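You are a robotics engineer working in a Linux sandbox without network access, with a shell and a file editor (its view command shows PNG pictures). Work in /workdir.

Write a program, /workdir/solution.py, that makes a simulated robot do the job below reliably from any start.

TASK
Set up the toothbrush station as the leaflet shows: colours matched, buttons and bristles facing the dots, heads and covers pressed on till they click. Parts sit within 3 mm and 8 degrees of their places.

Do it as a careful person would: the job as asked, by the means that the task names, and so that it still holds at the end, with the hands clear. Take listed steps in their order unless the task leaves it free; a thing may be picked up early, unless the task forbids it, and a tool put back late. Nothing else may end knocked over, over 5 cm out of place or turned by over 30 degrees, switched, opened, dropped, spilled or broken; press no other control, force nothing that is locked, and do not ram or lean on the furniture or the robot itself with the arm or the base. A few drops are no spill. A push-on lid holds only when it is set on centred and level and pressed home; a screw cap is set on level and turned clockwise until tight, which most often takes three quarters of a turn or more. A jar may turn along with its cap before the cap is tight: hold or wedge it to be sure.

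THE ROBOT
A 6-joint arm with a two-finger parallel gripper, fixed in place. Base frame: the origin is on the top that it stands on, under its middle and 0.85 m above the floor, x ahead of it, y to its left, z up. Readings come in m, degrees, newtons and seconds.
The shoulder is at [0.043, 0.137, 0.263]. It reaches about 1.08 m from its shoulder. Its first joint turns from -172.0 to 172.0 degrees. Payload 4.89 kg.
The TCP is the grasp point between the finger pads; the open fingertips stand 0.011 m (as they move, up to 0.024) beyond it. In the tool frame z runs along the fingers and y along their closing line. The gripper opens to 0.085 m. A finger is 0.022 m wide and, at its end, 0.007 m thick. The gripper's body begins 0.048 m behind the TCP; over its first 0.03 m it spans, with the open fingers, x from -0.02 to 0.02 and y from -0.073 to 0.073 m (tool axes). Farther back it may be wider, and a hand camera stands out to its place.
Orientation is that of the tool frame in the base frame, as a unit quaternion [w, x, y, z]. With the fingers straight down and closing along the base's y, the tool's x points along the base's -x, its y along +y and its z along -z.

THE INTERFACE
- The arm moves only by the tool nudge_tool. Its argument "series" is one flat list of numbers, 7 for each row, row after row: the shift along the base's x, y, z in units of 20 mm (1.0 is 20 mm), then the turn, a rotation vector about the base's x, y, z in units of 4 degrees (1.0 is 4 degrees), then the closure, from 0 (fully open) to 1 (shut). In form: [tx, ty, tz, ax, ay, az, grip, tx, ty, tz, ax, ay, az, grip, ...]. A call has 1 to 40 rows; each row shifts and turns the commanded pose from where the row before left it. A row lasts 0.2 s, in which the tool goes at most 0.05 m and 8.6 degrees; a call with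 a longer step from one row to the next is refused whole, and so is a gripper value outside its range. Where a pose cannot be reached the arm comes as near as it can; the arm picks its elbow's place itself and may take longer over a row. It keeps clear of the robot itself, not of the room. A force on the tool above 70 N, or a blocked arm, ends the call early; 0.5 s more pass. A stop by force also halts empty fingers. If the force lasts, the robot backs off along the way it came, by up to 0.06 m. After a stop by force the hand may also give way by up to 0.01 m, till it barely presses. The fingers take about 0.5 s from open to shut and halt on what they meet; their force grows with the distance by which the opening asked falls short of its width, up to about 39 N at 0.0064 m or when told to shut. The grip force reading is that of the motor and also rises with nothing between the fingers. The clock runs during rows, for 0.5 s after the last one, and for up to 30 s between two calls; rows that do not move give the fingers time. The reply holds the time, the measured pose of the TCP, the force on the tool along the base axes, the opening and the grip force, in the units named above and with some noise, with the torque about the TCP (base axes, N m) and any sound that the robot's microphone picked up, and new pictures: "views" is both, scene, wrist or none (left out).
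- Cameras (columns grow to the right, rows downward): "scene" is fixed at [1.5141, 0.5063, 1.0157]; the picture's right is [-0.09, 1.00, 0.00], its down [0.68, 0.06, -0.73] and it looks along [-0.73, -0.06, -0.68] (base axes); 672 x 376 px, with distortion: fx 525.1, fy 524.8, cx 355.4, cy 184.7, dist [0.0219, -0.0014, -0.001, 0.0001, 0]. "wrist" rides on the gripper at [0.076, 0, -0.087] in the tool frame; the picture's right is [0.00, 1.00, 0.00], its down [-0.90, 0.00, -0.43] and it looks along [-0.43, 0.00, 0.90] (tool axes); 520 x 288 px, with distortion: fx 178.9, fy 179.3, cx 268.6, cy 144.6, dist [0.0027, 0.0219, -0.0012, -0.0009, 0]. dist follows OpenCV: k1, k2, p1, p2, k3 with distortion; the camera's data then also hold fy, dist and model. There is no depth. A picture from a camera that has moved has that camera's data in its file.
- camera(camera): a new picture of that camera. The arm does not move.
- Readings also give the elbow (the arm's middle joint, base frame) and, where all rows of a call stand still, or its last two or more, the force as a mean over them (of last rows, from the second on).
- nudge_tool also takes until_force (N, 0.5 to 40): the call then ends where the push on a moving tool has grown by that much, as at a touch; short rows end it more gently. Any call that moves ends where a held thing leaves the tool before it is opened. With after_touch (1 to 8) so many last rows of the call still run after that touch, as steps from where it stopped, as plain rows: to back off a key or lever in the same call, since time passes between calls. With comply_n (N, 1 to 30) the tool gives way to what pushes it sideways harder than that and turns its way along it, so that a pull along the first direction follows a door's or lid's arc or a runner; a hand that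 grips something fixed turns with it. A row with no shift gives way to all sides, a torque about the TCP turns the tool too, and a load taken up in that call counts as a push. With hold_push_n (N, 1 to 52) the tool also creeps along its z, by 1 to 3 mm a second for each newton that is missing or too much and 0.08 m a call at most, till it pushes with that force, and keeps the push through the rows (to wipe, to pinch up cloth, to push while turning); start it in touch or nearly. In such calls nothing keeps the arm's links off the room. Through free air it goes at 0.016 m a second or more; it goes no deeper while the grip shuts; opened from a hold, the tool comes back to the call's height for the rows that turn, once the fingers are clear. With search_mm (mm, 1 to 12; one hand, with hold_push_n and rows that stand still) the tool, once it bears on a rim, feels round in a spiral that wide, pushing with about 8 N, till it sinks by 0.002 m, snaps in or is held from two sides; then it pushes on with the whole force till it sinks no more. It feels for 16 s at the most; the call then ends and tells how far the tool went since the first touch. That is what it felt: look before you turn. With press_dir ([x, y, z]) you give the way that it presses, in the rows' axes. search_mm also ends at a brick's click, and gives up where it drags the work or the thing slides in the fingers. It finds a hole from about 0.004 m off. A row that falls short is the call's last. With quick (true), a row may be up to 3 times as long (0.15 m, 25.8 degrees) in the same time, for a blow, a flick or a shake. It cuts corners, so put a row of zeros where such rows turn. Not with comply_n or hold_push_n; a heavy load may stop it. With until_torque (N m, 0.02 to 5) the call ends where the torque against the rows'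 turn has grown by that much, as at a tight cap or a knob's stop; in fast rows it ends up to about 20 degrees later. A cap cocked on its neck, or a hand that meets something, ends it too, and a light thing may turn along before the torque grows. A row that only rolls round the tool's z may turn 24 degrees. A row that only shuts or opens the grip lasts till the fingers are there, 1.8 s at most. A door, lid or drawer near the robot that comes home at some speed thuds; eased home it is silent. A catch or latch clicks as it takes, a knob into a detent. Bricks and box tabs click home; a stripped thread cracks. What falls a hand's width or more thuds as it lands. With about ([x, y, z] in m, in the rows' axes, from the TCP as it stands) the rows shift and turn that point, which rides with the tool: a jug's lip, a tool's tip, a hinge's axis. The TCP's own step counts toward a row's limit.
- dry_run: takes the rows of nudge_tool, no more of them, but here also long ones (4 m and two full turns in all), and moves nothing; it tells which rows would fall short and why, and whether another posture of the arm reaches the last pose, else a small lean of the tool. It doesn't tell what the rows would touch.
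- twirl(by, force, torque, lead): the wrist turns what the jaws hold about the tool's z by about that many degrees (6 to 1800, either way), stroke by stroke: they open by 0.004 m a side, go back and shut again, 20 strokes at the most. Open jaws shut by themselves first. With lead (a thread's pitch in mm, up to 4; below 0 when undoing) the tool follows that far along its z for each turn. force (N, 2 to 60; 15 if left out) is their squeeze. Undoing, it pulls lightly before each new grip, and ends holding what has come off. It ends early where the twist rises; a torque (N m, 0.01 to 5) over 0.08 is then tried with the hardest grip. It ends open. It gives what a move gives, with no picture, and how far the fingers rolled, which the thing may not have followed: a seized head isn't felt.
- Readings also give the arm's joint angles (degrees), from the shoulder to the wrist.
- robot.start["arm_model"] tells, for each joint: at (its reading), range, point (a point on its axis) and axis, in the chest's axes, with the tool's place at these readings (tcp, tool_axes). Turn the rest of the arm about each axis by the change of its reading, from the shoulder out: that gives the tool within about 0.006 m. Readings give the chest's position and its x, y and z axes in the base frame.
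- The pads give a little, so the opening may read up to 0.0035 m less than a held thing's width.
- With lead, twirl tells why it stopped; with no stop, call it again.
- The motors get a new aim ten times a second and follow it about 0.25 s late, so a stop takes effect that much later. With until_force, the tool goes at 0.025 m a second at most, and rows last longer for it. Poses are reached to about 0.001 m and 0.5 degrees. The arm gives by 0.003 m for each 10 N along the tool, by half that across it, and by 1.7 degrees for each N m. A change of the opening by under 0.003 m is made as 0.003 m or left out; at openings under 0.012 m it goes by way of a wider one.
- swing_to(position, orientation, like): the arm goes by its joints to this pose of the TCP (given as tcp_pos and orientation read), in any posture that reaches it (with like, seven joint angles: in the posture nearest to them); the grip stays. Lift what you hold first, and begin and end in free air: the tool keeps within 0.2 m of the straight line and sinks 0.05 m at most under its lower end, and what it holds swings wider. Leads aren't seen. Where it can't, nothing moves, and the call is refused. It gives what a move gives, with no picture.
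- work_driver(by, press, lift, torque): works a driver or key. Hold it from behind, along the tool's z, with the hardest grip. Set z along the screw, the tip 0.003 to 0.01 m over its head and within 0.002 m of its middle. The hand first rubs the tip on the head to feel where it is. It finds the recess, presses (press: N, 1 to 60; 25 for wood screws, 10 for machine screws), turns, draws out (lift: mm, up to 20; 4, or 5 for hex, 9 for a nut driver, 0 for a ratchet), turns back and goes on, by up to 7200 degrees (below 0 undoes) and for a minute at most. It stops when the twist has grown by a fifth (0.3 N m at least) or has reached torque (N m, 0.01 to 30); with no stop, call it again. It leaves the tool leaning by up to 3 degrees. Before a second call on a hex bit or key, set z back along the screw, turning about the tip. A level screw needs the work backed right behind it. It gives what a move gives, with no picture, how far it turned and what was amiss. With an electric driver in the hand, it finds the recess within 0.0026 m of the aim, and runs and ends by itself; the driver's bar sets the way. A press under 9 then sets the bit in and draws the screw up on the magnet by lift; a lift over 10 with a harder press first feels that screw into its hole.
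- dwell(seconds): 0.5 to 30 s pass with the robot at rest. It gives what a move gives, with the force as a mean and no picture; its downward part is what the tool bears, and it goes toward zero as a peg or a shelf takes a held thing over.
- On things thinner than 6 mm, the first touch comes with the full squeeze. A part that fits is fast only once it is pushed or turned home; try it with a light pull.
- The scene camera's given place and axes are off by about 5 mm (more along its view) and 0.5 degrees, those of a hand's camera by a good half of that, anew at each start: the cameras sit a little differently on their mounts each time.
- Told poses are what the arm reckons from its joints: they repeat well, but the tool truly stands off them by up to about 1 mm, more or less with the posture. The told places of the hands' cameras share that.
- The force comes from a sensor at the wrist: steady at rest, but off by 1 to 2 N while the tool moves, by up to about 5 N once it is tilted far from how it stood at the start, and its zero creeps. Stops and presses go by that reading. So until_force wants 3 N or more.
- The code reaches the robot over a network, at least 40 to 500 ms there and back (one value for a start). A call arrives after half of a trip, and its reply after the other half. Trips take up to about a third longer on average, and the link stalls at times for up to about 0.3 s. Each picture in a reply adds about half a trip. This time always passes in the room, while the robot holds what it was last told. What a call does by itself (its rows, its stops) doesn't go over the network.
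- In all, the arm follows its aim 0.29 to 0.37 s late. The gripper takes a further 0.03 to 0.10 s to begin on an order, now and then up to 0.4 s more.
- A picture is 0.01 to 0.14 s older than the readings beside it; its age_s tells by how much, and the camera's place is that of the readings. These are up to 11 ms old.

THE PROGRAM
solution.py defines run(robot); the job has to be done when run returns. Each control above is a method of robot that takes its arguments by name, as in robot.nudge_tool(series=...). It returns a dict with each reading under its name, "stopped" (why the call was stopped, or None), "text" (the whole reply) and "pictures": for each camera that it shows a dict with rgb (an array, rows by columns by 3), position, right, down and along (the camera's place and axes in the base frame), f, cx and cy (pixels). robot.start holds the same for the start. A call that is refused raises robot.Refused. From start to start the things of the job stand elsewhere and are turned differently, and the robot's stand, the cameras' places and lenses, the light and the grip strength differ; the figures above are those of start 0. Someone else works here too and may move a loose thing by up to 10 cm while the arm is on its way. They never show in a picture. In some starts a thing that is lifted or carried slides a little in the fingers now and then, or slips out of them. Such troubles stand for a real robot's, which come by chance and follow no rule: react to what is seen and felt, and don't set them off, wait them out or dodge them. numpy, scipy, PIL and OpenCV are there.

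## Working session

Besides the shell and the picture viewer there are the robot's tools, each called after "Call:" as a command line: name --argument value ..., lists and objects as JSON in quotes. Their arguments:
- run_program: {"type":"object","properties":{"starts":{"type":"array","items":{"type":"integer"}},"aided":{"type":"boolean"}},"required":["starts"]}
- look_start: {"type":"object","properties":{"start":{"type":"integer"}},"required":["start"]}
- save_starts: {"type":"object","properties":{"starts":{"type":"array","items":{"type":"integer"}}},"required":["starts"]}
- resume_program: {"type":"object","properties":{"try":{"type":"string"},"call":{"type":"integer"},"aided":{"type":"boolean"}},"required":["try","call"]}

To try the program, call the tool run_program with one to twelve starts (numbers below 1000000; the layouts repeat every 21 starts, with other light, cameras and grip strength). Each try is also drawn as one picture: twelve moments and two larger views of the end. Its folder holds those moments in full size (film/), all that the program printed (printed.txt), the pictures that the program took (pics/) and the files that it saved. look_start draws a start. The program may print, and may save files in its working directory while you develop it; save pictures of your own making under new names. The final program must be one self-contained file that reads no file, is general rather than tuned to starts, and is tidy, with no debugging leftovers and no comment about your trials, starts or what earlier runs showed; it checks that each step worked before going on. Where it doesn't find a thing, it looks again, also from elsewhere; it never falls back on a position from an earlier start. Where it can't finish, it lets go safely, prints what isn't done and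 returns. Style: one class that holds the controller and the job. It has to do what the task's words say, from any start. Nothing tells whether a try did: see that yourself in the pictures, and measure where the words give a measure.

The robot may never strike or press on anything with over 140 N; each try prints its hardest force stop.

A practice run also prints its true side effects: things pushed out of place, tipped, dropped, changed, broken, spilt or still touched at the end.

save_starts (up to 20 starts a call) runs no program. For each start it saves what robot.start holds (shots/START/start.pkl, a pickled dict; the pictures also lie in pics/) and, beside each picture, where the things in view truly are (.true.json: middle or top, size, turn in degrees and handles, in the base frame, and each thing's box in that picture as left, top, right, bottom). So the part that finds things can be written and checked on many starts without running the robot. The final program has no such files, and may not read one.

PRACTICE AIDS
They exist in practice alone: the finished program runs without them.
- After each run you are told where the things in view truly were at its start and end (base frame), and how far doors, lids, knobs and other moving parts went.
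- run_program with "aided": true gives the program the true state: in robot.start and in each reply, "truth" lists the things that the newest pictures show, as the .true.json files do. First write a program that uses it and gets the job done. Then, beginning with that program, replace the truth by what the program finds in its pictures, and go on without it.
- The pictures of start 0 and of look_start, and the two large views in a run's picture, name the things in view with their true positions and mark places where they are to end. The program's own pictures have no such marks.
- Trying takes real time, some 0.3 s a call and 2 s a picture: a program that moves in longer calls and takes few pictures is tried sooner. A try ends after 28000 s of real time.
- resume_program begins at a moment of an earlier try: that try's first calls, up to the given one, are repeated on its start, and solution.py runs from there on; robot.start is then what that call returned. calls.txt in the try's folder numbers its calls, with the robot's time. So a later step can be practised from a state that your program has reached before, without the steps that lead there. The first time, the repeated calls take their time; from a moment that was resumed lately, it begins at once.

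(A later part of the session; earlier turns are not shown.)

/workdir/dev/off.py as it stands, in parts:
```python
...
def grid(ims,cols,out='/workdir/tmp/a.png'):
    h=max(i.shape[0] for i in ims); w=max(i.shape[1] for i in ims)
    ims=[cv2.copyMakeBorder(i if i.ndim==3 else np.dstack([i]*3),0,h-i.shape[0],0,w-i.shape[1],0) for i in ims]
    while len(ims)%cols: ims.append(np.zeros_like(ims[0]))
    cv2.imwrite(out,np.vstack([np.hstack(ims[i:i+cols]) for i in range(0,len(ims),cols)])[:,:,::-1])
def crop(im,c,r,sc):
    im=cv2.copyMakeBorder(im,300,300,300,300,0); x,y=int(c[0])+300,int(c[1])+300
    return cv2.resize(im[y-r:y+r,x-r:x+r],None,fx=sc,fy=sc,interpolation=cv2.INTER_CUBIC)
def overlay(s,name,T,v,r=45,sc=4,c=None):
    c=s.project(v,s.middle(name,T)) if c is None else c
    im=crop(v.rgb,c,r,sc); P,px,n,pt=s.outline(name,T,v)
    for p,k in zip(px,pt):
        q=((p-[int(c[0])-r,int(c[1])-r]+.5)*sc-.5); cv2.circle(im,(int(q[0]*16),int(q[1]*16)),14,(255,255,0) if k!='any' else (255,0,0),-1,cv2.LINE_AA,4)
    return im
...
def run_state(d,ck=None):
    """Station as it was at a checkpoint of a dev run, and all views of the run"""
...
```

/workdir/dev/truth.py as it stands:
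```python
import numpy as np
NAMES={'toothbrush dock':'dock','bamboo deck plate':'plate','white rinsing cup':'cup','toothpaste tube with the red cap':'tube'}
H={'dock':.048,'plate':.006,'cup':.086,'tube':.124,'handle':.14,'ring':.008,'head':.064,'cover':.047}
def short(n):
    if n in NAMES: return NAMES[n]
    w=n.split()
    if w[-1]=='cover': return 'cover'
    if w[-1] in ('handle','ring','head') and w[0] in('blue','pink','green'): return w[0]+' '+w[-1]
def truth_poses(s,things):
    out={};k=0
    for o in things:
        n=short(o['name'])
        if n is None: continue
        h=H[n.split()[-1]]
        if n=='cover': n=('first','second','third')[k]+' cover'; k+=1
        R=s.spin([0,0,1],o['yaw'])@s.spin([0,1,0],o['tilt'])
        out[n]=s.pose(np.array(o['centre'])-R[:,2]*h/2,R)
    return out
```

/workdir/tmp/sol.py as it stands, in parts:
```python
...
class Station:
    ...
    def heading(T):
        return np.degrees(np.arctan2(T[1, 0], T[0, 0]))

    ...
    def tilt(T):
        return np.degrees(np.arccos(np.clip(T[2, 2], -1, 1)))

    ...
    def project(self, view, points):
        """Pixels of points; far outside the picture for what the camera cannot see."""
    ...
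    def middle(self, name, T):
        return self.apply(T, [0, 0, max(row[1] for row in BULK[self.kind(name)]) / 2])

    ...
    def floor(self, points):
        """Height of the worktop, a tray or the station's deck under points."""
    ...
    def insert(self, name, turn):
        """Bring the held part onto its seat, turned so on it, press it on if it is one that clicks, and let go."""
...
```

```bash
cd /workdir && cat src/40_hands.py
```

```text
    # ------------------------------------------------------------ planning a hold

    def grasps(self, name, T):
        """Ways to hold a part that stands or lies so: the tool's pose in the part's frame, and what goes with it."""
        kind, found = self.kind(name), []
        plays = PLAYS if self.tilt(T) > 30 or self.round else PLAYS[:1]

        def add(point, width, R, depth, cost, style):
            found.extend(SimpleNamespace(
                pose=self.pose(point + R[:, 2] * (depth - self.tip(width)), R), width=width, opening=width + play, depth=depth,
                cost=cost + 550 * (0.0095 - depth) + 400 * (PLAYS[0] - play), pitch=180 - self.tilt(R),
                style=(point[2], depth, play, *style)) for play in plays if T[2, :3] @ R[:, 2] < -0.25)

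        if kind == "plate":
            for (left, right), side in product((("cup", "tube"), ("blue handle", "pink handle")), (90, -90)):
                (a, y, ra), (b, _, rb) = WELLS[left], WELLS[right]
                add(np.array([(a + ra + b - rb) / 2, y, 0.006]), b - rb - a - ra, self.hand(side), 0.0055,
                    left != "cup", (left, side))
            return found
        lying, depths = 30 < self.tilt(T) < 150, (0.0095, 0.005, 0.001, -0.003)
        spare = [(height, width, (), ()) for height, width in SPARE_GRIPS[kind] if lying]
        for height, width, turns, pitches in GRIPS[kind] + spare:
            extra = 0 if turns else 3
            if lying:
                turns = self.bearing(T[2, :3]) + np.add.outer([0, 180], [0, 15, -15, 30, -30]).ravel()
            if self.tilt(T) > 30:
                pitches = (28, 36, 45, 55, 65, 90, 115, 125, 135, 144, 152)
            for turn, pitch, flip in product(turns, pitches, (False, True)):
                R = self.hand(turn, pitch, flip)
                cost = extra + 8 * abs(T[2, :3] @ R[:, 1]) + (pitch / 30 if pitch <= 20 else 2 + abs(pitch - 45) / 30)
                if kind == "head" and not lying:
                    cost += 8 * abs(np.sin(np.radians(2 * turn)))  # bristles held on the slant bear on a knuckle
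                for depth in depths[:3 if pitch == 90 else 4] if pitch > 20 else depths[:1] * (pitch > 0 or not flip):
                    add(np.array([0, 0, height]), round(np.linalg.norm(R[:, 1] * width), 3), R, depth, cost, (pitch, flip))
        if lying and kind == "cover":
            for side, lean, flip, depth in product((90, -90), (0, 20, 35, 45, 55, 62), (False, True), depths):
                R = T[:3, :3].T @ self.hand(self.bearing(T[:3, 2]) + side, lean, flip)
                add(np.array([0, 0, 0.0235]), 0.047, R, depth, 6, (side, lean, flip))
        return found

    def rate(self, name, tools, grasps, skip=()):
        """What it costs to hold a part at tool poses, the open hand passing upward or back along the fingers."""
        steps, skip = (0.025, 0.06), (*skip, *(("plate", "dock") if name == "plate" else ()))
        q = self.solve(np.array([tools] + [self.moved(tools, d * UP) for d in steps]
                                + [tools @ self.pose([0, 0, -d]) for d in steps]))
        gaps = [(grasp.width, grasp.opening) for grasp in grasps]
        cost = np.full((2, len(grasps)), np.inf)
        for width, opening in set(gaps):
            these = (np.array(gaps) == (width, opening)).all(1) & (np.ptp(q[:3, :, 5], axis=0) < 60)
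            if these.any():
                room = self.clearance(q[:, these].reshape(-1, 6), opening, skip).reshape(5, these.sum(), -1)
                shut = self.clearance(q[:2, these].reshape(-1, 6), width - 0.002, (name, *skip)).reshape(2, these.sum(), -1)
                room = np.minimum([room[:3].min(0), room[[0, 3, 4]].min(0)], shut.min(0))
                least = room.min(2)
                tight = np.sqrt(np.exp(-np.maximum(room, 0) / 0.005).sum(2)) + 2500 * np.clip(0.001 - least, 0, None)
                cost[:, these] = np.where(least > -0.0025, 2 * tight + np.abs(q[0, these, 5]) / 200
                                          + np.clip(35 - q[0, these, 2], 0, None) / 20, np.inf)
        throat = np.array([(x, 0, z, 1) for x in (-0.008, 0.008) for z in np.arange(0.015, -0.05, -0.01)])
        between = (tools @ throat.T)[:, :3].transpose(0, 2, 1)
        room = self.distance(between, (name, "dock", "rack", "tray", *self.done))
        cost[:, (room < np.minimum(between[..., 2], 0.004)).any(1)] = np.inf
        for tool in self.tried:
            cost += 3 * np.clip(1 - np.linalg.norm((tools - tool)[:, :3] * [1, 1, 1, 25], axis=(1, 2)), 0, 1)
        return cost

    def way_out(self, name, tool):
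        """The direction in which the open hand best leaves a part, and comes to it."""
        upward, backward = self.rate(name, tool[None], [self.grasp])[:, 0]
        return UP if upward < backward else -tool[:3, 2]

    def plan(self, name, T, ends, free_turn=True):
        """Grasps with the part's end pose, best first. ends(grasp) lists the poses in which a grasp may leave it."""
        grasps = [grasp for grasp in self.grasps(name, T) if len(ends(grasp))]
        if not grasps:
            return []
        costs = self.rate(name, T @ np.array([g.pose for g in grasps]), grasps).min(0) + [g.cost for g in grasps]
        options, styles = [], set()
        for k in np.argsort(costs)[:np.isfinite(costs).sum()]:
            if not (free_turn and grasps[k].style in styles):
                styles.add(grasps[k].style)
                options += [(costs[k] + np.linalg.norm((end - T)[:3, :3]) / 5, grasps[k], end) for end in ends(grasps[k])]
        if not options:
            return []
        costs, grasps, ends = zip(*options)
        tools = np.array([end @ g.pose for g, end in zip(grasps, ends)])
        costs = costs + self.rate(name, tools, grasps, (name,)).min(0)
        return [(grasps[k], ends[k]) for k in np.argsort(costs)[:np.isfinite(costs).sum()]]

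    def turned(self, T):
        """A pose with every turn about its own axis."""
        return T @ np.array([self.upright([0, 0, 0], turn) for turn in ANY_TURN])

    def plan_fitting(self, name, any_turn):
        kind, seat = self.kind(name), self.seat(name)
        seats = self.turned(seat) if any_turn else [seat]
        return self.plan(name, self.poses[name], lambda grasp: seats if grasp.pitch < SEATS[kind][4] + 1 else [], any_turn)

    def plan_standing(self, name, T, spot):
        """Stand a part that is posed so on a spot."""
        stands, before = self.turned(self.pose(spot)), self.poses[name]
        self.poses[name] = T
        options = self.plan(name, T, lambda grasp: stands if grasp.pitch < 70 else [])
        self.poses[name] = before
        return options

    def plan_laying(self, name, spot):
        """Lay a part down with its top toward the arm, from where it is easily stood up."""
        T, kind = self.poses[name], self.kind(name)

        def ends(grasp):
            closing = T[:3, :3] @ grasp.pose[:3, 1]
            R = T[:3, :3] if self.tilt(T) < 150 else self.spin(closing, 90) @ T[:3, :3]
            if (R @ grasp.pose[:3, 2])[2] > 0:
                R = self.spin(closing, 180) @ R
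            turns = self.bearing(-spot) - self.bearing(R[:, 2]) + np.arange(-30, 106, 15)
            return [self.pose(spot + BULK[kind][-1][2] * UP, self.spin(UP, turn) @ R)
                    @ self.pose([0, 0, -BULK[kind][-1][1] / 2]) for turn in turns]

        return self.plan(name, T, ends)

    def free_spots(self, name):
        """Places on the worktop or a tray, in easy reach, with most room round them."""
        u, v = np.meshgrid(np.arange(-0.26, 0.3, 0.01), np.arange(-0.19, -0.035, 0.01))
        spots = self.apply(self.bench, np.c_[u.ravel(), v.ravel(), 0 * u.ravel()])
        spots[:, 2] = self.floor(spots)
        height = np.array([0.03, 0.06, 0.1])
        room = (self.distance(spots + height[:, None, None] * UP, (name,)) / np.sqrt(height[:, None] / 0.1)).min(0)
        around = np.concatenate([r * self.turned(np.eye(4))[::2, :3, 0] for r in (0.008, 0.015, 0.022, 0.029)])
        flat = (self.distance(spots + 0.004 * UP + around[:, None], (name,)) > 0.003).all(0)
        room = np.where(flat & (spots[:, 2] < 0.01), room - 0.05 * np.abs(np.hypot(*spots[:, :2].T) - 0.8), -1)
        chosen = []
        while len(chosen) < 4 and room.max() > 0:
            chosen.append(spots[room.argmax()])
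            room[np.linalg.norm(spots - chosen[-1], axis=1) < 0.05] = -1
        return chosen

    def floor(self, points):
        """Height of the worktop, a tray or the station's deck under points."""
        height = np.zeros(np.shape(points)[:-1])
        for name in ("rack", "tray", "dock", "plate"):
            if name in self.poses and (name != "plate" or name in self.done):
                T, (_, top, *half) = self.poses[name], BULK[name][0]
                height[(np.abs(self.apply(np.linalg.inv(T), points)[..., :2]) < half).all(-1)] = T[2, 3] + top
        return height

    def carrier(self, name):
        kind = SEATS[self.kind(name)][0]
        if kind == "dock":
            return kind
        return (COLOURS[COVERS.index(name)] if name in COVERS else name.split()[0]) + " " + kind

    def seat(self, name):
        """The pose in which a part belongs. A head's turn is midway between its handle's and the dock's."""
        x, y, _ = WELLS.get(name, (0, 0, 0))
        T, dock = self.poses[self.carrier(name)], self.poses["dock"]
        return T @ self.upright([x, y, SEATS[self.kind(name)][1]], self.wrap(self.heading(dock) - self.heading(T)) / 2)

    # ------------------------------------------------------------ taking and setting down

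    def approach(self, name, grasp):
        """Bring the open hand near a part, ready for a grasp."""
        self.grasp, goal = grasp, self.poses[name] @ grasp.pose
        grasp.out = self.way_out(name, goal)
        self.tried.append(goal)
        self.reshape(grasp.opening)
        if not self.travel(self.moved(goal, 0.06 * grasp.out), rest=4):
            raise Setback("no clear way to the " + name)

    def seize(self, name, T):
        """Go the last stretch to a part and shut the fingers on it."""
        grasp, goal = self.grasp, T @ self.grasp.pose
        self.settle(self.moved(goal, 0.035 * grasp.out), grasp.out)
        if self.glide(goal, 0.005, rest=2, until_force=6) and self.differs(self.tool, goal, (grasp.depth + 0.003) / 2, 2):
            raise Setback("the hand met something on its way to the " + name)
        self.grip(name)
        if not -(0.02 if name == "tube" else 0.007) < self.gap - grasp.width < 0.007 or self.gap < 0.003:
            raise Setback("the " + name + " is not in the hand")

    def take(self, name, grasp, views):
        """Pick a part up, after a last look at it from just above."""
        planned = self.poses[name]
        self.approach(name, grasp)
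        last = [self.snap()]
        seen = not self.gone(name, last) and self.examine(name, views + last)
        T = self.carried(planned, self.poses[name], name)
        if not seen or self.differs(planned, T, 0.005, 10):
            raise Setback("the " + name + " is no longer where it was")
        self.seize(name, T)
        self.held, self.in_hand = name, np.linalg.inv(self.tool) @ T
        self.in_hand[1, 3] = np.linalg.inv(grasp.pose)[1, 3]
        grasp.gap, grasp.source = self.gap, T
        self.sounds.clear()
        if self.shift(0.03 * UP, 0.005) or self.shift(0.025 * UP, 0.01, rest=4):
            raise Setback("the " + name + " did not come up")
        self.check_load()

    def grip(self, name):
        """Shut the fingers; on the soft tube only until they hold it."""
        if name != "tube":
            return self.set_gap(0)
        for gap in np.arange(self.gap - 0.0064, 0, -0.0032):
            self.set_gap(gap)
            if self.reading["finger_force"] > 11.5:
                break

    def holding(self):
        return self.gap > self.grasp.gap - 0.005 and self.reading["finger_force"] > 5

    def check_load(self):
        """See that the part is still in the hand and how it sits there now. Gives the picture."""
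        name, view = self.held, self.snap()
        if not self.holding():
            raise Setback("the " + name + " slipped out")
        leeway = (0.004, 0.004, 0.0003, 1, 2, 5) if name == "plate" else (0.001, 0.0003, 0.0005, 0.5, 1.5, 10 if name == "tube" else 2)
        fit = self.refine(name, self.tool @ self.in_hand, [view], leeway, self.tool[:3, :3], 0.008 if name == "plate" else 0.004)
        self.trace("load", name, fit, view)
        if name in ("plate", "tube") and fit.share > 0.35:
            self.in_hand = np.linalg.inv(self.tool) @ fit.pose
        return view

    def carried(self, before, after, name):
        """A newly measured pose, turned about its own axis like the earlier one if the part is round."""
        if self.kind(name) not in ROUND:
            return after
        return after @ self.pose(rotation=self.spin(UP, self.heading(np.linalg.inv(after) @ before)))

    def tool_for(self, T):
        """The tool pose that brings the held part to a pose."""
        return T @ np.linalg.inv(self.in_hand)

    def rise_over(self, T):
        """How far the held part stands above a pose."""
        return (self.tool @ self.in_hand)[2, 3] - T[2, 3]

    def hover(self, T, height):
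        """Carry the held part to a height above a pose and check it there. Gives the picture."""
        if not self.travel(self.moved(self.tool_for(T), height * UP), rest=4):
            raise Setback("no clear way for the " + self.held)
        return self.check_load()

    def lower(self, T, height):
        """Lower the held part from a height onto a pose until it touches; gives how far above the pose that was."""
        self.settle(self.moved(self.tool_for(T), height * UP))
        return self.touch(T)

    def touch(self, T):
        touched = self.glide(self.moved(self.tool_for(T), -0.012 * UP), 0.004, until_force=4)
        if not self.holding():
            raise Setback("the " + self.held + " slipped out")
        return self.rise_over(T) if touched else -np.inf

    def feel_in(self, T, lead, caught):
        """Lower the held part into a seat, trying beside it while it lands on the rim; True once it is caught."""
        rise = self.lower(T, lead + 0.004)
        for offset in FEELERS:
            self.trace("touch", self.held, rise)
            if not caught < rise < lead + 0.008:
                break
            self.shift(0.0035 * UP)
            self.glide(self.moved(self.tool_for(T), offset + (rise + 0.0035) * UP), rest=2)
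            rise = self.touch(self.moved(T, offset))
        return -np.inf < rise < caught

    def press(self, name):
        """Press the held part straight down until it clicks, then ease off; True if it did click."""
        for force in PRESSED[self.kind(name)]:
            self.follow([self.aim] * 10, hold_push_n=force, press_dir=[0, 0, -1])
            self.trace("push", name, force)
            if any("snap" in sound or "click" in sound for sound in self.sounds):
                self.clicked.add(name)
                break
        self.follow([self.aim] * 10, hold_push_n=2, press_dir=[0, 0, -1])
        self.trace("push", name, 2)
        return name in self.clicked

    def insert(self, name, turn):
        """Bring the held part onto its seat, turned so on it, press it on if it is one that clicks, and let go."""
        kind = self.kind(name)
        carrier, _, lead, caught, _ = SEATS[kind]
        for attempt in range(3):
            if attempt or name == "plate":
                self.recheck(name)
            view = self.hover(self.seat(name) @ turn, lead + 0.02)
            if name != "plate" and self.gone("plate", [view]):
                continue
            if name != "plate" and carrier == "dock":
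                self.examine("plate", [view])
            end = self.seat(name) @ turn
            if self.feel_in(end, lead, caught) and (kind not in PRESSED or self.press(name)):
                return self.release(end)
            self.draw((lead + 0.02 - self.rise_over(end)) * UP)
        self.tried.append(self.tool_for(self.seat(name) @ turn))
        self.faith[name] = -0.1
        raise Setback("the " + name + " does not go into its place")

    def twist(self, cover, degrees):
        """Turn a finished brush in its well by its cover."""
        T = self.poses[cover] = self.seat(cover)
        end = T @ self.upright([0, 0, 0], degrees)
        for grasp, _ in self.plan(cover, T, lambda grasp: [end] if grasp.pitch < 20 else []):
            self.approach(cover, grasp)
            self.seize(cover, T)
            self.follow(self.segment(self.aim, end @ grasp.pose, 0.005, 2) + [end @ grasp.pose] * 2)
            return self.let_go(cover)
        raise Setback("the hand can't get at the " + cover)

    def set_down(self, T):
        self.hover(T, 0.04)
        self.lower(T, 0.015)
        self.release(T)

    def park(self):
        """Set the held part down at a free spot, or else where it came from."""
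        name, ends = self.held, [self.grasp.source]
        if name != "plate" and self.grasp.pitch < 70:
            ends = [end for spot in self.free_spots(name) for end in self.turned(self.pose(spot))] + ends
        costs = self.rate(name, self.tool_for(np.array(ends)), [self.grasp] * len(ends)).min(0)
        costs[-1] = min(costs[-1] + 10, 1e6)
        self.set_down(ends[np.argmin(costs)])

    def release(self, T):
        """Let go of the held part over a pose."""
        name, self.held = self.held, None
        here = self.tool @ self.in_hand
        self.poses[name] = self.moved(T, (here[:3, 3] - T[:3, 3]) * [1, 1, 0])
        self.let_go(name)

    def let_go(self, name):
        """Open the fingers a little and draw them back."""
        self.set_gap(self.grasp.opening)
        out = self.way_out(name, self.tool)
        self.draw(0.02 * out)
        self.shift(0.04 * out, 0.012)

    def trace(self, *what):
        pass
```

```bash
cd /workdir && grep -v "found\|examine" runs/021_start35/dev.log | cut -c1-170 | sed -n 1,200p | awk 'NR<22 || NR>88'
```

```text
[11 27s] camera 5 0.95 [-1.   4.2 -4.8 -0.5  0.4  0. ]
[23 86s] camera 6 0.85 [-0.7  2.8 -4.6 -0.4  0.3  0. ]
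[23 86s] mount [-0.7  2.8 -4.6 -0.4  0.3  0. ] bench [0.7 0.1 0. ] -0.09036131649278502
[23 86s] == ck install plate
[27 96s] locate plate 2 share 0.88 n339 margin 0.42 err[-0.3  0.3  0. ] y-0 t0/0
[27 96s] take plate 5.5 0.006 (0.014, 'cup', 90)
[36 122s] SETBACK the plate did not come up []
[39 129s] search set()
[52 163s] locate plate 2 share 1.00 n333 margin 0.50 err[-0.9 -0.  -0.1] y-0 t0/0
[52 163s] take plate 5.5 0.006 (0.014, 'blue handle', 90)
[61 182s] load plate kept err[-0.  -0.2  0.4] y-0 t0/0 | fit err[-0.8 -0.4  0.4] y-1 t0/0 share 0.94 n81
[61 182s]   gap 0.032 46.0
[65 191s] locate dock 2 share 0.98 n490 margin 0.70 err[ 0.3  0.2 -0.4] y-0 t0/0
[67 195s] load plate kept err[-1.2  1.5 -0.4] y0 t0/0 | fit err[-0.6  0.2 -0.5] y0 t0/0 share 0.95 n79
[69 201s] touch plate 0.0
[77 216s] locate plate 2 share 0.95 n283 margin 0.58 err[-0.  -0.9  0.1] y-0 t0/0
[77 216s] off seat plate 0.8mm 0.2deg
[77 216s] == ck install cup
[81 227s] locate cup 2 share 0.60 n304 margin 0.10 err[-0.1 -0.1 -0.7] t0/0
[81 227s] take cup 9.5 0.066 (0.014, 45, False)
[91 249s] load cup kept err[ 0.4  0.8 -0.2] t0/0 | fit err[0.6 0.6 0.2] t1/0 share 0.52 n89
[342 910s] touch pink handle -0.7
[350 927s] locate pink handle 2 share 0.87 n250 margin 0.11 err[-0.7 -0.3  0.2] y-2 t0/0
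[350 927s] off seat pink handle 2.6mm 2.3deg
[350 927s] == ck install green handle
[354 938s] locate green handle 2 share 0.99 n236 margin 0.17 err[ 0.4 -0.8 -0.1] y-2 t0/0
[354 938s] take green handle 9.5 0.102 (0.014, 0, False)
[364 965s] load green handle kept err[0.  0.2 0.2] y-2 t0/1 | fit err[-0.4  0.5 -0. ] y-2 t3/1 share 0.67 n92
[364 965s]   gap 0.0241 47.3
[366 971s] load green handle kept err[-0.3  0.2  0.4] y-2 t0/0 | fit err[-0.5 -0.5  0.3] y-2 t1/0 share 0.81 n96
[368 976s] touch green handle 17.5
[371 982s] touch green handle -0.2
[379 1001s] locate green handle 2 share 0.86 n257 margin 0.11 err[-0.1 -0.7 -0.1] y-0 t0/0
[379 1001s] off seat green handle 0.4mm 2.2deg
[379 1001s] == ck install blue ring
[387 1023s] locate blue ring 2 share 1.00 n160 margin 1.65 err[-0.4 -0.2 -0.1] t0/0
[387 1023s] take blue ring 9.5 0.011 (0.014, 0, False)
[396 1044s] load blue ring kept err[-0.4 -0.4 -0.3] t0/0 | fit err[-0.6 -0.1 -0.4] t0/0 share 0.91 n80
[396 1044s]   gap 0.0195 47.1
[398 1050s] load blue ring kept err[ 0.6 -0.2  0. ] t0/0 | fit err[ 0.2 -0.3 -0. ] t0/0 share 0.90 n80
[401 1058s] touch blue ring -0.8
[405 1066s] off seat blue ring 0.5mm 0.0deg
[409 1076s] locate blue ring 2 share 0.80 n137 margin 1.46 err[ 0.2 -0.5  0.1] t0/0
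[409 1076s] off seat blue ring 0.6mm 0.2deg
[409 1076s] == ck install pink ring
[417 1095s] locate pink ring 2 share 0.64 n160 margin 1.30 err[-0.7  0.2 -0.1] t0/0
[417 1095s] gone? green ring True share 0.00 n136
[417 1095s] search {'green ring'}
[426 1115s] detect green ring (np.float64(0.71), 160, 'err[-0.  -0.  -3.9] t0/0')
[426 1115s] take pink ring 9.5 0.011 (0.014, 0, False)
[429 1128s] SETBACK the pink ring is no longer where it was []
[432 1135s] search set()
[449 1182s] locate pink ring 2 share 0.75 n160 margin 1.04 err[-0.5 -0.2 -0.8] t2/0
[449 1182s] take pink ring 9.5 0.011 (0.014, 0, False)
[460 1208s] load pink ring kept err[-1.8  0.3 -0.6] t5/0 | fit err[-2.8  0.5 -0.8] t5/0 share 0.41 n80
[460 1208s]   gap 0.0201 46.7
[462 1214s] load pink ring kept err[-1.5  0.8 -1.2] t1/6 | fit err[-0.3  0.4 -1.1] t1/6 share 0.51 n80
[465 1223s] touch pink ring -0.4
[469 1231s] off seat pink ring 0.4mm 0.0deg
[473 1241s] locate pink ring 2 share 0.78 n138 margin 1.42 err[ 0.1 -0.   0.3] t1/0
[473 1241s] off seat pink ring 0.4mm 0.1deg
[473 1241s] == ck install green ring
[481 1260s] locate green ring 2 share 0.79 n160 margin 1.32 err[-0.5 -1.2  0.4] t1/0
[481 1260s] take green ring 9.5 0.011 (0.014, 0, False)
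[490 1281s] load green ring kept err[-0.9  0.4  0.4] t1/0 | fit err[-1.1  0.1  0.4] t1/0 share 0.65 n80
[490 1281s]   gap 0.0205 46.7
[492 1286s] load green ring kept err[-0.2  0.3  0.7] t0/1 | fit err[-0.2  0.1  0.7] t0/1 share 0.75 n80
[494 1293s] touch green ring 0.4
[498 1301s] off seat green ring 0.5mm 0.0deg
[502 1309s] locate green ring 2 share 0.77 n140 margin 1.42 err[-0.1  0.3  0.1] t0/0
[502 1309s] off seat green ring 0.4mm 0.1deg
[502 1309s] == ck install blue head
[512 1340s] locate blue head 3 share 0.26 n347 margin 0.01 err[-4.8  9.1 -7.6] y-125 t1/0
[512 1340s] search {'blue head'}
[521 1361s] detect blue head (np.float64(0.78), 260, 'err[-0.6 -0.4 -0.7] y-6 t1/0')
[527 1382s] locate blue head 3 share 0.81 n321 margin 0.11 err[-0.4 -0.   0.1] y-1 t1/0
[527 1382s] take blue head 9.5 0.015 (0.014, 0, False)
[538 1408s] load blue head kept err[0.5 0.1 0.6] y-1 t0/0 | fit err[ 0.1 -0.   0.5] y-0 t1/0 share 0.74 n117
[538 1408s]   gap 0.0132 47.6
[540 1414s] load blue head kept err[-0.3  0.  -1. ] y-0 t1/1 | fit err[-0.5 -0.9 -0.8] y1 t1/1 share 0.70 n113
[542 1420s] touch blue head 11.5
[543 1423s] push 42 ['heard: snap'] z158.1 [-2.99, 0.77, 26.49] 
[544 1426s] push 2 ['heard: snap'] z158.1 [-0.64, 0.18, 6.85] 
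[547 1432s] == ck install pink head
[559 1462s] locate pink head 3 share 0.83 n331 margin 0.33 err[ 0.1 -0.5  0. ] y-0 t1/0
[559 1462s] take pink head 9.5 0.015 (0.014, 0, False)
[570 1489s] load pink head kept err[ 0.1  0.6 -0.3] y-2 t1/0 | fit err[-0.1  0.4 -0.3] y-1 t1/0 share 0.72 n116
[570 1489s]   gap 0.0132 47.0
[572 1496s] load pink head kept err[ 0.9  0.7 -1.5] y-1 t1/1 | fit err[ 0.4 -0.4 -1.3] y-1 t1/1 share 0.69 n111
[574 1502s] touch pink head 10.2
[575 1504s] push 42 ['heard: snap'] z158.1 [-3.03, 0.84, 26.2] 
[576 1508s] push 2 ['heard: snap'] z158.2 [-0.29, 0.73, 7.25] 
[579 1514s] == ck install green head
[591 1541s] locate green head 3 share 0.81 n333 margin 0.34 err[-0.6  0.1  0.2] y-0 t1/0
[591 1541s] take green head 9.5 0.015 (0.014, 0, False)
[601 1565s] load green head kept err[0.1 0.4 0.4] y-0 t1/0 | fit err[-0.2  0.2  0.3] y0 t1/0 share 0.69 n112
[601 1565s]   gap 0.0132 46.8
[603 1572s] load green head kept err[-0.1 -0.8  9.7] y0 t0/2 | fit err[0.8 1.7 9.3] y-0 t2/2 share 0.23 n117
[605 1577s] touch green head 22.8
[608 1582s] touch green head 23.2
[611 1586s] touch green head 23.3
[614 1591s] touch green head 23.5
[617 1596s] touch green head 23.1
[620 1601s] touch green head 23.3
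[623 1605s] touch green head 23.8
[626 1610s] touch green head 23.4
[629 1615s] touch green head 23.7
[632 1620s] touch green head 23.2
[635 1624s] touch green head 23.3
[638 1629s] touch green head 23.1
[641 1634s] touch green head 23.3
[644 1639s] touch green head 23.1
[654 1665s] load green head kept err[-0.3 -0.5  9.1] y1 t1/3 | fit err[0.4 1.9 8.8] y-0 t2/3 share 0.32 n117
[657 1672s] touch green head 23.2
[660 1677s] touch green head 23.1
[663 1682s] touch green head 23.2
[666 1686s] touch green head 22.9
[669 1691s] touch green head 23.5
[672 1696s] touch green head 23.1
[675 1700s] touch green head 23.4
[678 1705s] touch green head 23.4
[681 1710s] touch green head 23.3
[684 1715s] touch green head 23.2
[687 1720s] touch green head 23.2
[690 1724s] touch green head 23.3
[693 1729s] touch green head 23.3
[696 1734s] touch green head 23.2
[706 1759s] load green head kept err[ 0.2 -0.3  9.8] y0 t0/2 | fit err[1.  2.1 9.5] y-0 t2/2 share 0.28 n117
[708 1764s] touch green head 23.2
[711 1768s] touch green head 23.0
[714 1773s] touch green head 23.4
[717 1778s] touch green head 23.1
[720 1782s] touch green head 23.1
```

```bash
cd /workdir && grep -v "found\|examine\|touch green head" runs/021_start35/dev.log | cut -c1-150 | awk 'NR>22 && NR<80' | grep -i "cover\|SETB" ; echo ....; grep -v "found\|examine\|touch green head" runs/021_start35/dev.log | cut -c1-150 | sed -n '/^\[706/,$p' | head -50
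```

```text
[147 382s] == ck stand_up third cover
[152 402s] locate third cover 2 share 0.97 n134 margin 0.27 err[-0.5 -0.3  0.1] t91/90
[152 402s] take third cover 1.0 0.032 (0.007, 90, True)
[163 436s] load third cover kept err[-0.9 -0.2  0.5] t91/90 | fit err[-0.6 -0.3  0.3] t91/90 share 0.86 n72
[165 443s] load third cover kept err[-0.3  0.3  0.8] t90/90 | fit err[-0.5 -0.1  0.6] t89/90 share 0.60 n72
[176 472s] locate third cover 2 share 0.84 n130 margin 0.28 err[ 0.1 -0.1 -1.3] t90/90
[176 472s] take third cover 9.5 0.032 (0.014, 55, True)
[186 501s] load third cover kept err[-0.4 -0.2  0.3] t91/90 | fit err[-0.2  0.4  1.1] t93/90 share 0.69 n70
[188 508s] load third cover kept err[-0.2 -0.  -0.1] t0/0 | fit err[-0.  -0.4 -0.7] t1/0 share 0.74 n68
[199 531s] locate third cover 2 share 0.69 n110 margin 0.08 err[-0.1 -0.4 -3.6] t180/0
[199 531s] take third cover 5.0 0.032 (0.014, 125, False)
[208 558s] load third cover kept err[-0.4 -1.  -3. ] t179/1 | fit err[-0.3 -0.5 -2.7] t179/1 share 0.47 n68
[210 565s] load third cover kept err[-1.2 -3.1  1.5] t90/90 | fit err[-1.3 -3.   0.8] t92/90 share 0.65 n68
[221 593s] locate third cover 2 share 0.92 n130 margin 0.23 err[-0.5 -0.4 -0.7] t91/90
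[221 593s] take third cover 5.0 0.014 (0.014, 55, True)
[231 622s] load third cover kept err[-0.3 -0.2 -0.1] t90/90 | fit err[-0.3 -0.3 -0.5] t89/90 share 0.74 n70
[233 629s] load third cover kept err[ 0.4 -0.8 -0.4] t0/1 | fit err[ 0.1 -1.2 -1.1] t1/1 share 0.51 n70
[244 653s] locate third cover 2 share 0.65 n110 margin 0.06 err[-0.2 -1.1 -3.6] t180/0
[244 653s] take third cover 5.0 0.032 (0.014, 125, False)
[253 680s] load third cover kept err[ 0.1 -1.3 -3.3] t179/1 | fit err[ 0.2 -0.7 -2.9] t179/1 share 0.43 n68
[255 687s] load third cover kept err[-1.1 -2.8  1.1] t90/90 | fit err[-1.2 -2.6  0.4] t92/90 share 0.63 n68
[266 715s] locate third cover 2 share 0.86 n129 margin 0.19 err[ 0.4 -1.  -0.6] t92/90
[266 715s] take third cover 5.0 0.014 (0.014, 55, True)
[276 744s] load third cover kept err[ 0.4 -1.   0.2] t91/90 | fit err[ 0.1 -1.2 -0.1] t89/90 share 0.76 n70
[278 752s] load third cover kept err[ 0.2 -0.5 -0.8] t0/1 | fit err[-0.1 -1.3 -1.8] t0/1 share 0.57 n70
[288 773s] locate third cover 2 share 0.54 n112 margin 0.01 err[-0.2 -1.9 -3.6] t1/0
[292 785s] locate third cover 4 share 0.63 n256 margin 0.07 err[ 0.4 -1.6 -3.6] t2/0
....
[706 1759s] load green head kept err[ 0.2 -0.3  9.8] y0 t0/2 | fit err[1.  2.1 9.5] y-0 t2/2 share 0.28 n117
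[751 1832s] SETBACK the green head does not go into its place []
[753 1839s] load green head kept err[ 1.1 -0.3  9.2] y-0 t0/2 | fit err[-1.4 -0.9  8.9] y-0 t2/2 share 0.25 n117
[760 1854s] search set()
[780 1916s] locate green head 3 share 0.80 n316 margin 0.38 err[-0.6 -0.7  0. ] y-0 t1/0
[780 1916s] take green head 9.5 0.015 (0.014, 0, False)
[790 1939s] load green head kept err[-0.6  0.5 -0.2] y0 t1/0 | fit err[-0.2  0.2 -0.3] y-1 t1/0 share 0.62 n114
[790 1939s]   gap 0.0132 46.1
[793 1952s] load green head kept err[0.9 0.2 0.6] y0 t0/1 | fit err[ 0.5 -0.5  0.5] y-0 t1/1 share 0.61 n116
[797 1962s] push 42 ['heard: snap'] z158.3 [-3.16, 0.27, 25.84] 
[798 1966s] push 2 ['heard: snap'] z158.3 [-0.8, -0.06, 6.29] 
[801 1972s] == ck install first cover
[811 2002s] locate first cover 2 share 0.62 n140 margin 0.07 err[ 0.1  0.2 -3.6] t178/0
[811 2002s] gone? second cover False share 0.39 n140
[811 2002s] SETBACK the hand can't get at the first cover ['heard: snap']
[813 2010s] search set()
[830 2060s] locate first cover 2 share 0.69 n140 margin 0.12 err[ 0.4  0.1 -3.4] t178/0
[830 2060s] gone? third cover False share 0.38 n117
[830 2060s] SETBACK the hand can't get at the first cover ['heard: snap']
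[832 2069s] search set()
[849 2118s] locate first cover 2 share 0.71 n136 margin 0.09 err[ 1.  -1.2 -6.2] t175/0
[849 2118s] gone? third cover False share 0.37 n116
[849 2118s] SETBACK the hand can't get at the first cover ['heard: snap']
[851 2127s] search set()
[868 2174s] locate first cover 2 share 0.74 n136 margin 0.25 err[ 1.1 -1.2 -6.6] t175/0
[868 2174s] SETBACK the hand can't get at the first cover ['heard: snap']
[870 2183s] search set()
[887 2230s] locate first cover 2 share 0.71 n136 margin 0.21 err[ 1.  -1.2 -6.4] t175/0
[887 2230s] gone? third cover False share 0.38 n115
[887 2230s] SETBACK the hand can't get at the first cover ['heard: snap']
[889 2238s] search set()
[906 2288s] locate first cover 2 share 0.71 n136 margin 0.21 err[ 1.  -0.9 -6. ] t175/0
[906 2288s] SETBACK the hand can't get at the first cover ['heard: snap']
[908 2296s] search set()
[925 2346s] locate first cover 2 share 0.74 n138 margin 0.19 err[ 0.8 -0.6 -6.4] t176/0
[925 2346s] SETBACK the hand can't get at the first cover ['heard: snap']
[927 2354s] search set()
[944 2402s] locate first cover 2 share 0.66 n138 margin 0.10 err[ 0.   0.3 -4.9] t177/0
[944 2402s] gone? third cover False share 0.31 n140
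[944 2402s] SETBACK the hand can't get at the first cover ['heard: snap']
[945 2411s] == ck end
[947 2411s] VERDICT ppla 1.4/0 | ccup 1.2 | ttub 0.7/0 | bhan 0.7/3 | phan 0.7/-2 | ghan 0.6/0 | brin 0.7 | prin 1.0 | grin 0.6 | bhea 0.7/1 | phea 0.
```

```bash
cd /workdir && cat > tmp/t62.py <<'E'
# in-hand slides: 'kept' errors
import glob,re,sys,numpy as np
for d in sorted(glob.glob('/workdir/runs/0[12][01789]_start*')):
    if not d.split('/')[-1][:3] in sys.argv[1:]: continue
    for l in open(d+'/dev.log'):
        m=re.match(r'\[(\d+) \d+s\] load (.*?) kept err\[(.*?)\]( y(-?\d+))? t(\d+)/(\d+)',l)
        if m:
            e=np.array(m.group(3).split(),float); y=abs(int(m.group(5) or 0)); dt=abs(int(m.group(6))-int(m.group(7)))
            if np.linalg.norm(e)>3 or y>5 or dt>4: print(d[-11:],l.strip()[:150].replace('load ',''))
E
python tmp/t62.py 017 019 021
```

```text
/017_start2 [158 369s] second cover kept err[ 0.1  1.2 -3.3] t89/90 | fit err[ 0.2  1.9 -2.5] t89/90 share 0.69 n72
/017_start2 [160 379s] second cover kept err[ 3.4  2.7 -0.1] t0/1 | fit err[ 3.   2.6 -0.1] t1/1 share 0.72 n72
/017_start3 [104 301s] tube kept err[-0.   0.3 -0.5] y-18 t0/1 | fit err[-0.1  0.3 -0.5] y-16 t0/1 share 0.47 n116
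/017_start3 [130 361s] tube kept err[-0.4  0.1 -0.1] y-6 t0/0 | fit err[-0.6  0.1 -0.2] y-6 t0/0 share 0.45 n109
/017_start3 [259 698s] third cover kept err[-0.6  0.8 -0. ] t94/89 | fit err[-1.4  1.2  0.1] t95/89 share 0.46 n68
/017_start3 [261 708s] third cover kept err[ 0.3 -0.5 -0.8] t0/5 | fit err[ 0.2  0.4 -0.1] t0/5 share 0.68 n68
/017_start5 [67 168s] plate kept err[-0.1  0.6  3.8] y0 t0/5 | fit err[2.  1.4 3.5] y0 t6/5 share 0.65 n74
/017_start5 [119 247s] plate kept err[ 1.6  0.9 -1.4] y0 t0/10 | fit err[-0.9 -0.6 -0.4] y-0 t9/10 share 0.85 n72
/017_start8 [343 806s] blue head kept err[ 0.9 -0.1  0.5] y-6 t1/1 | fit err[0.8 0.  0.6] y-7 t0/1 share 0.63 n117
/017_start8 [345 813s] blue head kept err[-0.5  0.2 -0.5] y-6 t1/2 | fit err[ 0.  -0.3 -0.6] y-7 t1/2 share 0.66 n115
/017_start8 [372 880s] pink head kept err[-0.3 -0.6 -0.1] y-6 t1/2 | fit err[ 0.2 -0.5  0. ] y-6 t1/2 share 0.48 n109
/017_start8 [374 888s] pink head kept err[-0.4  0.5  0.5] y-6 t1/3 | fit err[0.  0.1 0.6] y-6 t1/3 share 0.44 n116
019_start11 [587 1340s] green head kept err[-0.6  4.   0.1] y-7 t1/1 | fit err[0.  1.5 0.7] y-7 t1/1 share 0.44 n105
019_start11 [589 1345s] green head kept err[-2.7  3.   0.7] y-7 t1/1 | fit err[-0.3  1.2  1.4] y-7 t1/1 share 0.55 n105
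019_start12 [167 359s] tube kept err[ 0.5 -0.5 -0.2] y-16 t0/1 | fit err[ 0.5 -0.1 -0.2] y-17 t1/1 share 0.39 n117
019_start12 [774 1607s] third cover kept err[ 0.1  0.5 -3.7] t0/0 | fit err[ 2.2  0.2 -3.2] t1/0 share 0.63 n70
019_start14 [447 1082s] green head kept err[8.4 5.9 0.4] y45 t1/1 | fit err[ 5.3  3.5 -0.1] y45 t3/1 share 0.25 n122
019_start14 [449 1089s] green head kept err[ 3.1 -9.2 -0.3] y44 t1/1 | fit err[ 2.6 -7.4 -0.5] y44 t1/1 share 0.24 n123
019_start14 [487 1201s] green head kept err[-11.9   0.1  -0.5] y-1 t88/89 | fit err[-7.6  0.1  3.4] y-2 t87/89 share 0.53 n102
019_start14 [490 1216s] green head kept err[ 0.2  0.3 11.7] y-16 t0/0 | fit err[-0.7 -3.4  7.6] y-16 t2/0 share 0.44 n103
019_start15 [143 349s] third cover kept err[ 0.5  0.3 -0.6] t96/90 | fit err[ 0.5  0.4 -0.9] t96/90 share 0.72 n72
019_start15 [145 357s] third cover kept err[2.7 1.2 0.4] t0/6 | fit err[ 2.8  0.9 -0.2] t0/6 share 0.75 n72
019_start15 [327 773s] green ring kept err[ 0.3 -0.3  0.5] t5/0 | fit err[-0.7 -1.2  0.4] t4/0 share 0.64 n80
019_start18 [205 546s] blue handle kept err[-0.3  0.2  0.5] y7 t0/1 | fit err[0.2 0.7 0.5] y5 t1/1 share 0.83 n112
019_start18 [453 1147s] pink head kept err[-0.5  0.  -0.3] y-10 t0/2 | fit err[-0.3  0.3 -0.1] y-10 t1/2 share 0.59 n116
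019_start18 [455 1155s] pink head kept err[ 1.  -0.7  0.2] y-11 t0/2 | fit err[ 0.7 -0.6  0.3] y-11 t2/2 share 0.65 n113
019_start19 [261 616s] blue ring kept err[-1.8  2.8  0.2] t0/0 | fit err[-0.1  1.9  0.4] t0/0 share 0.91 n80
019_start20 [465 1060s] pink head kept err[ 5.9 -5.6  0.7] y-4 t0/0 | fit err[ 2.8 -2.2  1.2] y-4 t4/0 share 0.25 n110
019_start20 [467 1065s] pink head kept err[5.8 6.3 0.4] y-4 t0/0 | fit err[3.5 3.9 0.7] y-5 t2/0 share 0.20 n111
019_start28 [188 452s] pink handle kept err[-0.3  0.1 15.7] y-1 t0/1 | fit err[ 1.2 -0.6 15.5] y-1 t3/1 share 0.64 n74
019_start28 [190 459s] pink handle kept err[ 0.8 -0.8 16. ] y-1 t0/1 | fit err[-2.  -0.5 15.5] y-1 t6/1 share 0.56 n77
019_start28 [278 636s] pink handle kept err[ 0.2 -1.8 -0. ] y6 t0/1 | fit err[-0.1 -1.5  0.1] y6 t2/1 share 0.78 n46
019_start28 [298 679s] pink handle kept err[ 0.4 -0.4  1. ] y-7 t0/0 | fit err[ 0.5 -1.1  0.9] y-7 t0/0 share 0.78 n91
019_start28 [300 682s] pink handle kept err[ 0.3 -0.8  1.4] y-7 t0/0 | fit err[ 0.6 -1.4  1.3] y-7 t0/0 share 0.76 n92
021_start26 [68 168s] cup kept err[-3.7  2.2  1.3] t0/2 | fit err[-4.   2.4  0.4] t1/2 share 0.46 n139
021_start26 [70 175s] cup kept err[-3.9  0.   1.3] t0/1 | fit err[-4.  0.  1.] t1/1 share 0.39 n140
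021_start35 [125 333s] tube kept err[ 0.8 -0.4 -3. ] y-1 t0/0 | fit err[ 2.2  0.  -1.4] y-2 t1/0 share 0.37 n100
021_start35 [208 558s] third cover kept err[-0.4 -1.  -3. ] t179/1 | fit err[-0.3 -0.5 -2.7] t179/1 share 0.47 n68
021_start35 [210 565s] third cover kept err[-1.2 -3.1  1.5] t90/90 | fit err[-1.3 -3.   0.8] t92/90 share 0.65 n68
021_start35 [253 680s] third cover kept err[ 0.1 -1.3 -3.3] t179/1 | fit err[ 0.2 -0.7 -2.9] t179/1 share 0.43 n68
021_start35 [255 687s] third cover kept err[-1.1 -2.8  1.1] t90/90 | fit err[-1.2 -2.6  0.4] t92/90 share 0.63 n68
021_start35 [460 1208s] pink ring kept err[-1.8  0.3 -0.6] t5/0 | fit err[-2.8  0.5 -0.8] t5/0 share 0.41 n80
021_start35 [462 1214s] pink ring kept err[-1.5  0.8 -1.2] t1/6 | fit err[-0.3  0.4 -1.1] t1/6 share 0.51 n80
021_start35 [603 1572s] green head kept err[-0.1 -0.8  9.7] y0 t0/2 | fit err[0.8 1.7 9.3] y-0 t2/2 share 0.23 n117
021_start35 [654 1665s] green head kept err[-0.3 -0.5  9.1] y1 t1/3 | fit err[0.4 1.9 8.8] y-0 t2/3 share 0.32 n117
021_start35 [706 1759s] green head kept err[ 0.2 -0.3  9.8] y0 t0/2 | fit err[1.  2.1 9.5] y-0 t2/2 share 0.28 n117
021_start35 [753 1839s] green head kept err[ 1.1 -0.3  9.2] y-0 t0/2 | fit err[-1.4 -0.9  8.9] y-0 t2/2 share 0.25 n117
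021_start37 [447 1022s] second cover kept err[ 0.5 -0.2 -3.8] t178/0 | fit err[ 0.3 -0.5 -3.8] t178/0 share 0.66 n68
021_start37 [449 1029s] second cover kept err[-3.5 -2.1 -0.2] t90/90 | fit err[-3.1 -2.4 -0.4] t91/90 share 0.63 n68
021_start49 [477 1083s] first cover kept err[ 0.5 -0.8 -3.3] t0/1 | fit err[ 1.6 -1.9 -3.2] t0/1 share 0.59 n70
```

```bash
cd /workdir && grep "found\|MOVED" runs/021_start35/dev.log | cut -c1-110; ls runs/021_start35/ck* | tr '\n' ' '; cat > tmp/t63.py <<'E'
import sys; sys.path.insert(0,'/workdir/dev')
from off import *
s,V=run_state('/workdir/runs/021_start35',801)
for n in ('tray','rack',*sol.COVERS): print(n, n in s.poses and (s.poses[n][:3,3].round(4), round(s.heading(s.poses[n]),1), round(s.tilt(s.poses[n]))), n in s.poses and s.floor(s.poses[n][:3,3]))
vs=[v for v in V if 801<v.n<=811]
P=truth_poses(s,vs[-1].truth); print({k:P[k][:3,3].round(4) for k in P if 'cover' in k})
ims=[]
for v in vs[-2:]:
    ims+=[crop(v.rgb,s.project(v,s.middle('first cover',s.poses['first cover'])),45,5),overlay(s,'first cover',s.poses['first cover'],v,45,5)]
vs=[v for v in V if 190<v.n<=199]
for v in vs[-2:]:
    ims+=[cv2.resize(v.rgb,None,fx=450/520,fy=450/520)]
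for v in vs[-2:]:
    ims+=[crop(v.rgb,(268,120),45,5)]
grid(ims,4)
E
python tmp/t63.py
```

```text
[23 86s]   found dock err[ 0.1 -0.2 -0.3] y-0 t0/0
[23 86s]   found plate err[-0.   0.5  0. ] y0 t0/0
[23 86s]   found blue handle err[-0.   0.4  0.1] y-0 t0/0
[23 86s]   found pink handle err[0.8 1.3 0.9] y-1 t0/0
[23 86s]   found green handle err[0.4 0.1 0.3] y4 t0/0
[23 86s]   found rack 
[23 86s]   found tray 
[23 86s]   found cup err[0.4 1.6 0. ] t0/0
[23 86s]   found tube err[0.9 1.1 0. ] y-1 t0/0
[23 86s]   found blue ring err[-0.4  1.3 -0.1] t0/0
[23 86s]   found pink ring err[-0.2  1.8 -0.1] t0/0
[23 86s]   found green ring err[-96.3 123.6  -0.1] t0/0
[23 86s]   found blue head err[-0.6  1.3 -0.1] y-5 t0/0
[23 86s]   found pink head err[-1.   1.1 -0.1] y7 t1/0
[23 86s]   found green head err[-0.4  1.9 -0. ] y-1 t1/0
[23 86s]   found first cover err[ 0.4  2.8 -0.5] t2/0
[23 86s]   found second cover err[ 0.2  2.2 -0.5] t1/0
[23 86s]   found third cover err[ 0.8  4.2 -0.5] t87/90
runs/021_start35/ck_104.pkl runs/021_start35/ck_147.pkl runs/021_start35/ck_23.pkl runs/021_start35/ck_292.pkl runs/021_start35/ck_318.pkl runs/021_start35/ck_350.pkl runs/021_start35/ck_379.pkl runs/021_start35/ck_409.pkl runs/021_start35/ck_473.pkl runs/021_start35/ck_502.pkl runs/021_start35/ck_547.pkl runs/021_start35/ck_579.pkl runs/021_start35/ck_77.pkl runs/021_start35/ck_801.pkl runs/021_start35/ck_945.pkl tray (array([ 0.9853, -0.0194, -0.0031]), np.float64(-0.3), 1) 0.002898584879458851
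rack (array([ 0.4074, -0.0373, -0.0076]), np.float64(6.7), 1) -0.0016152293390237476
first cover (array([0.9675, 0.0557, 0.0029]), np.float64(4.4), 2) 0.002898584879458851
second cover (array([0.9163, 0.0541, 0.0098]), np.float64(3.0), 6) 0.002898584879458851
third cover (array([0.9235, 0.0002, 0.0029]), np.float64(125.5), 3) 0.002898584879458851
{'first cover': array([0.921 , 0.    , 0.0065]), 'second cover': array([0.917 , 0.053 , 0.0065]), 'third cover': array([0.967 , 0.053 , 0.0065])}
```

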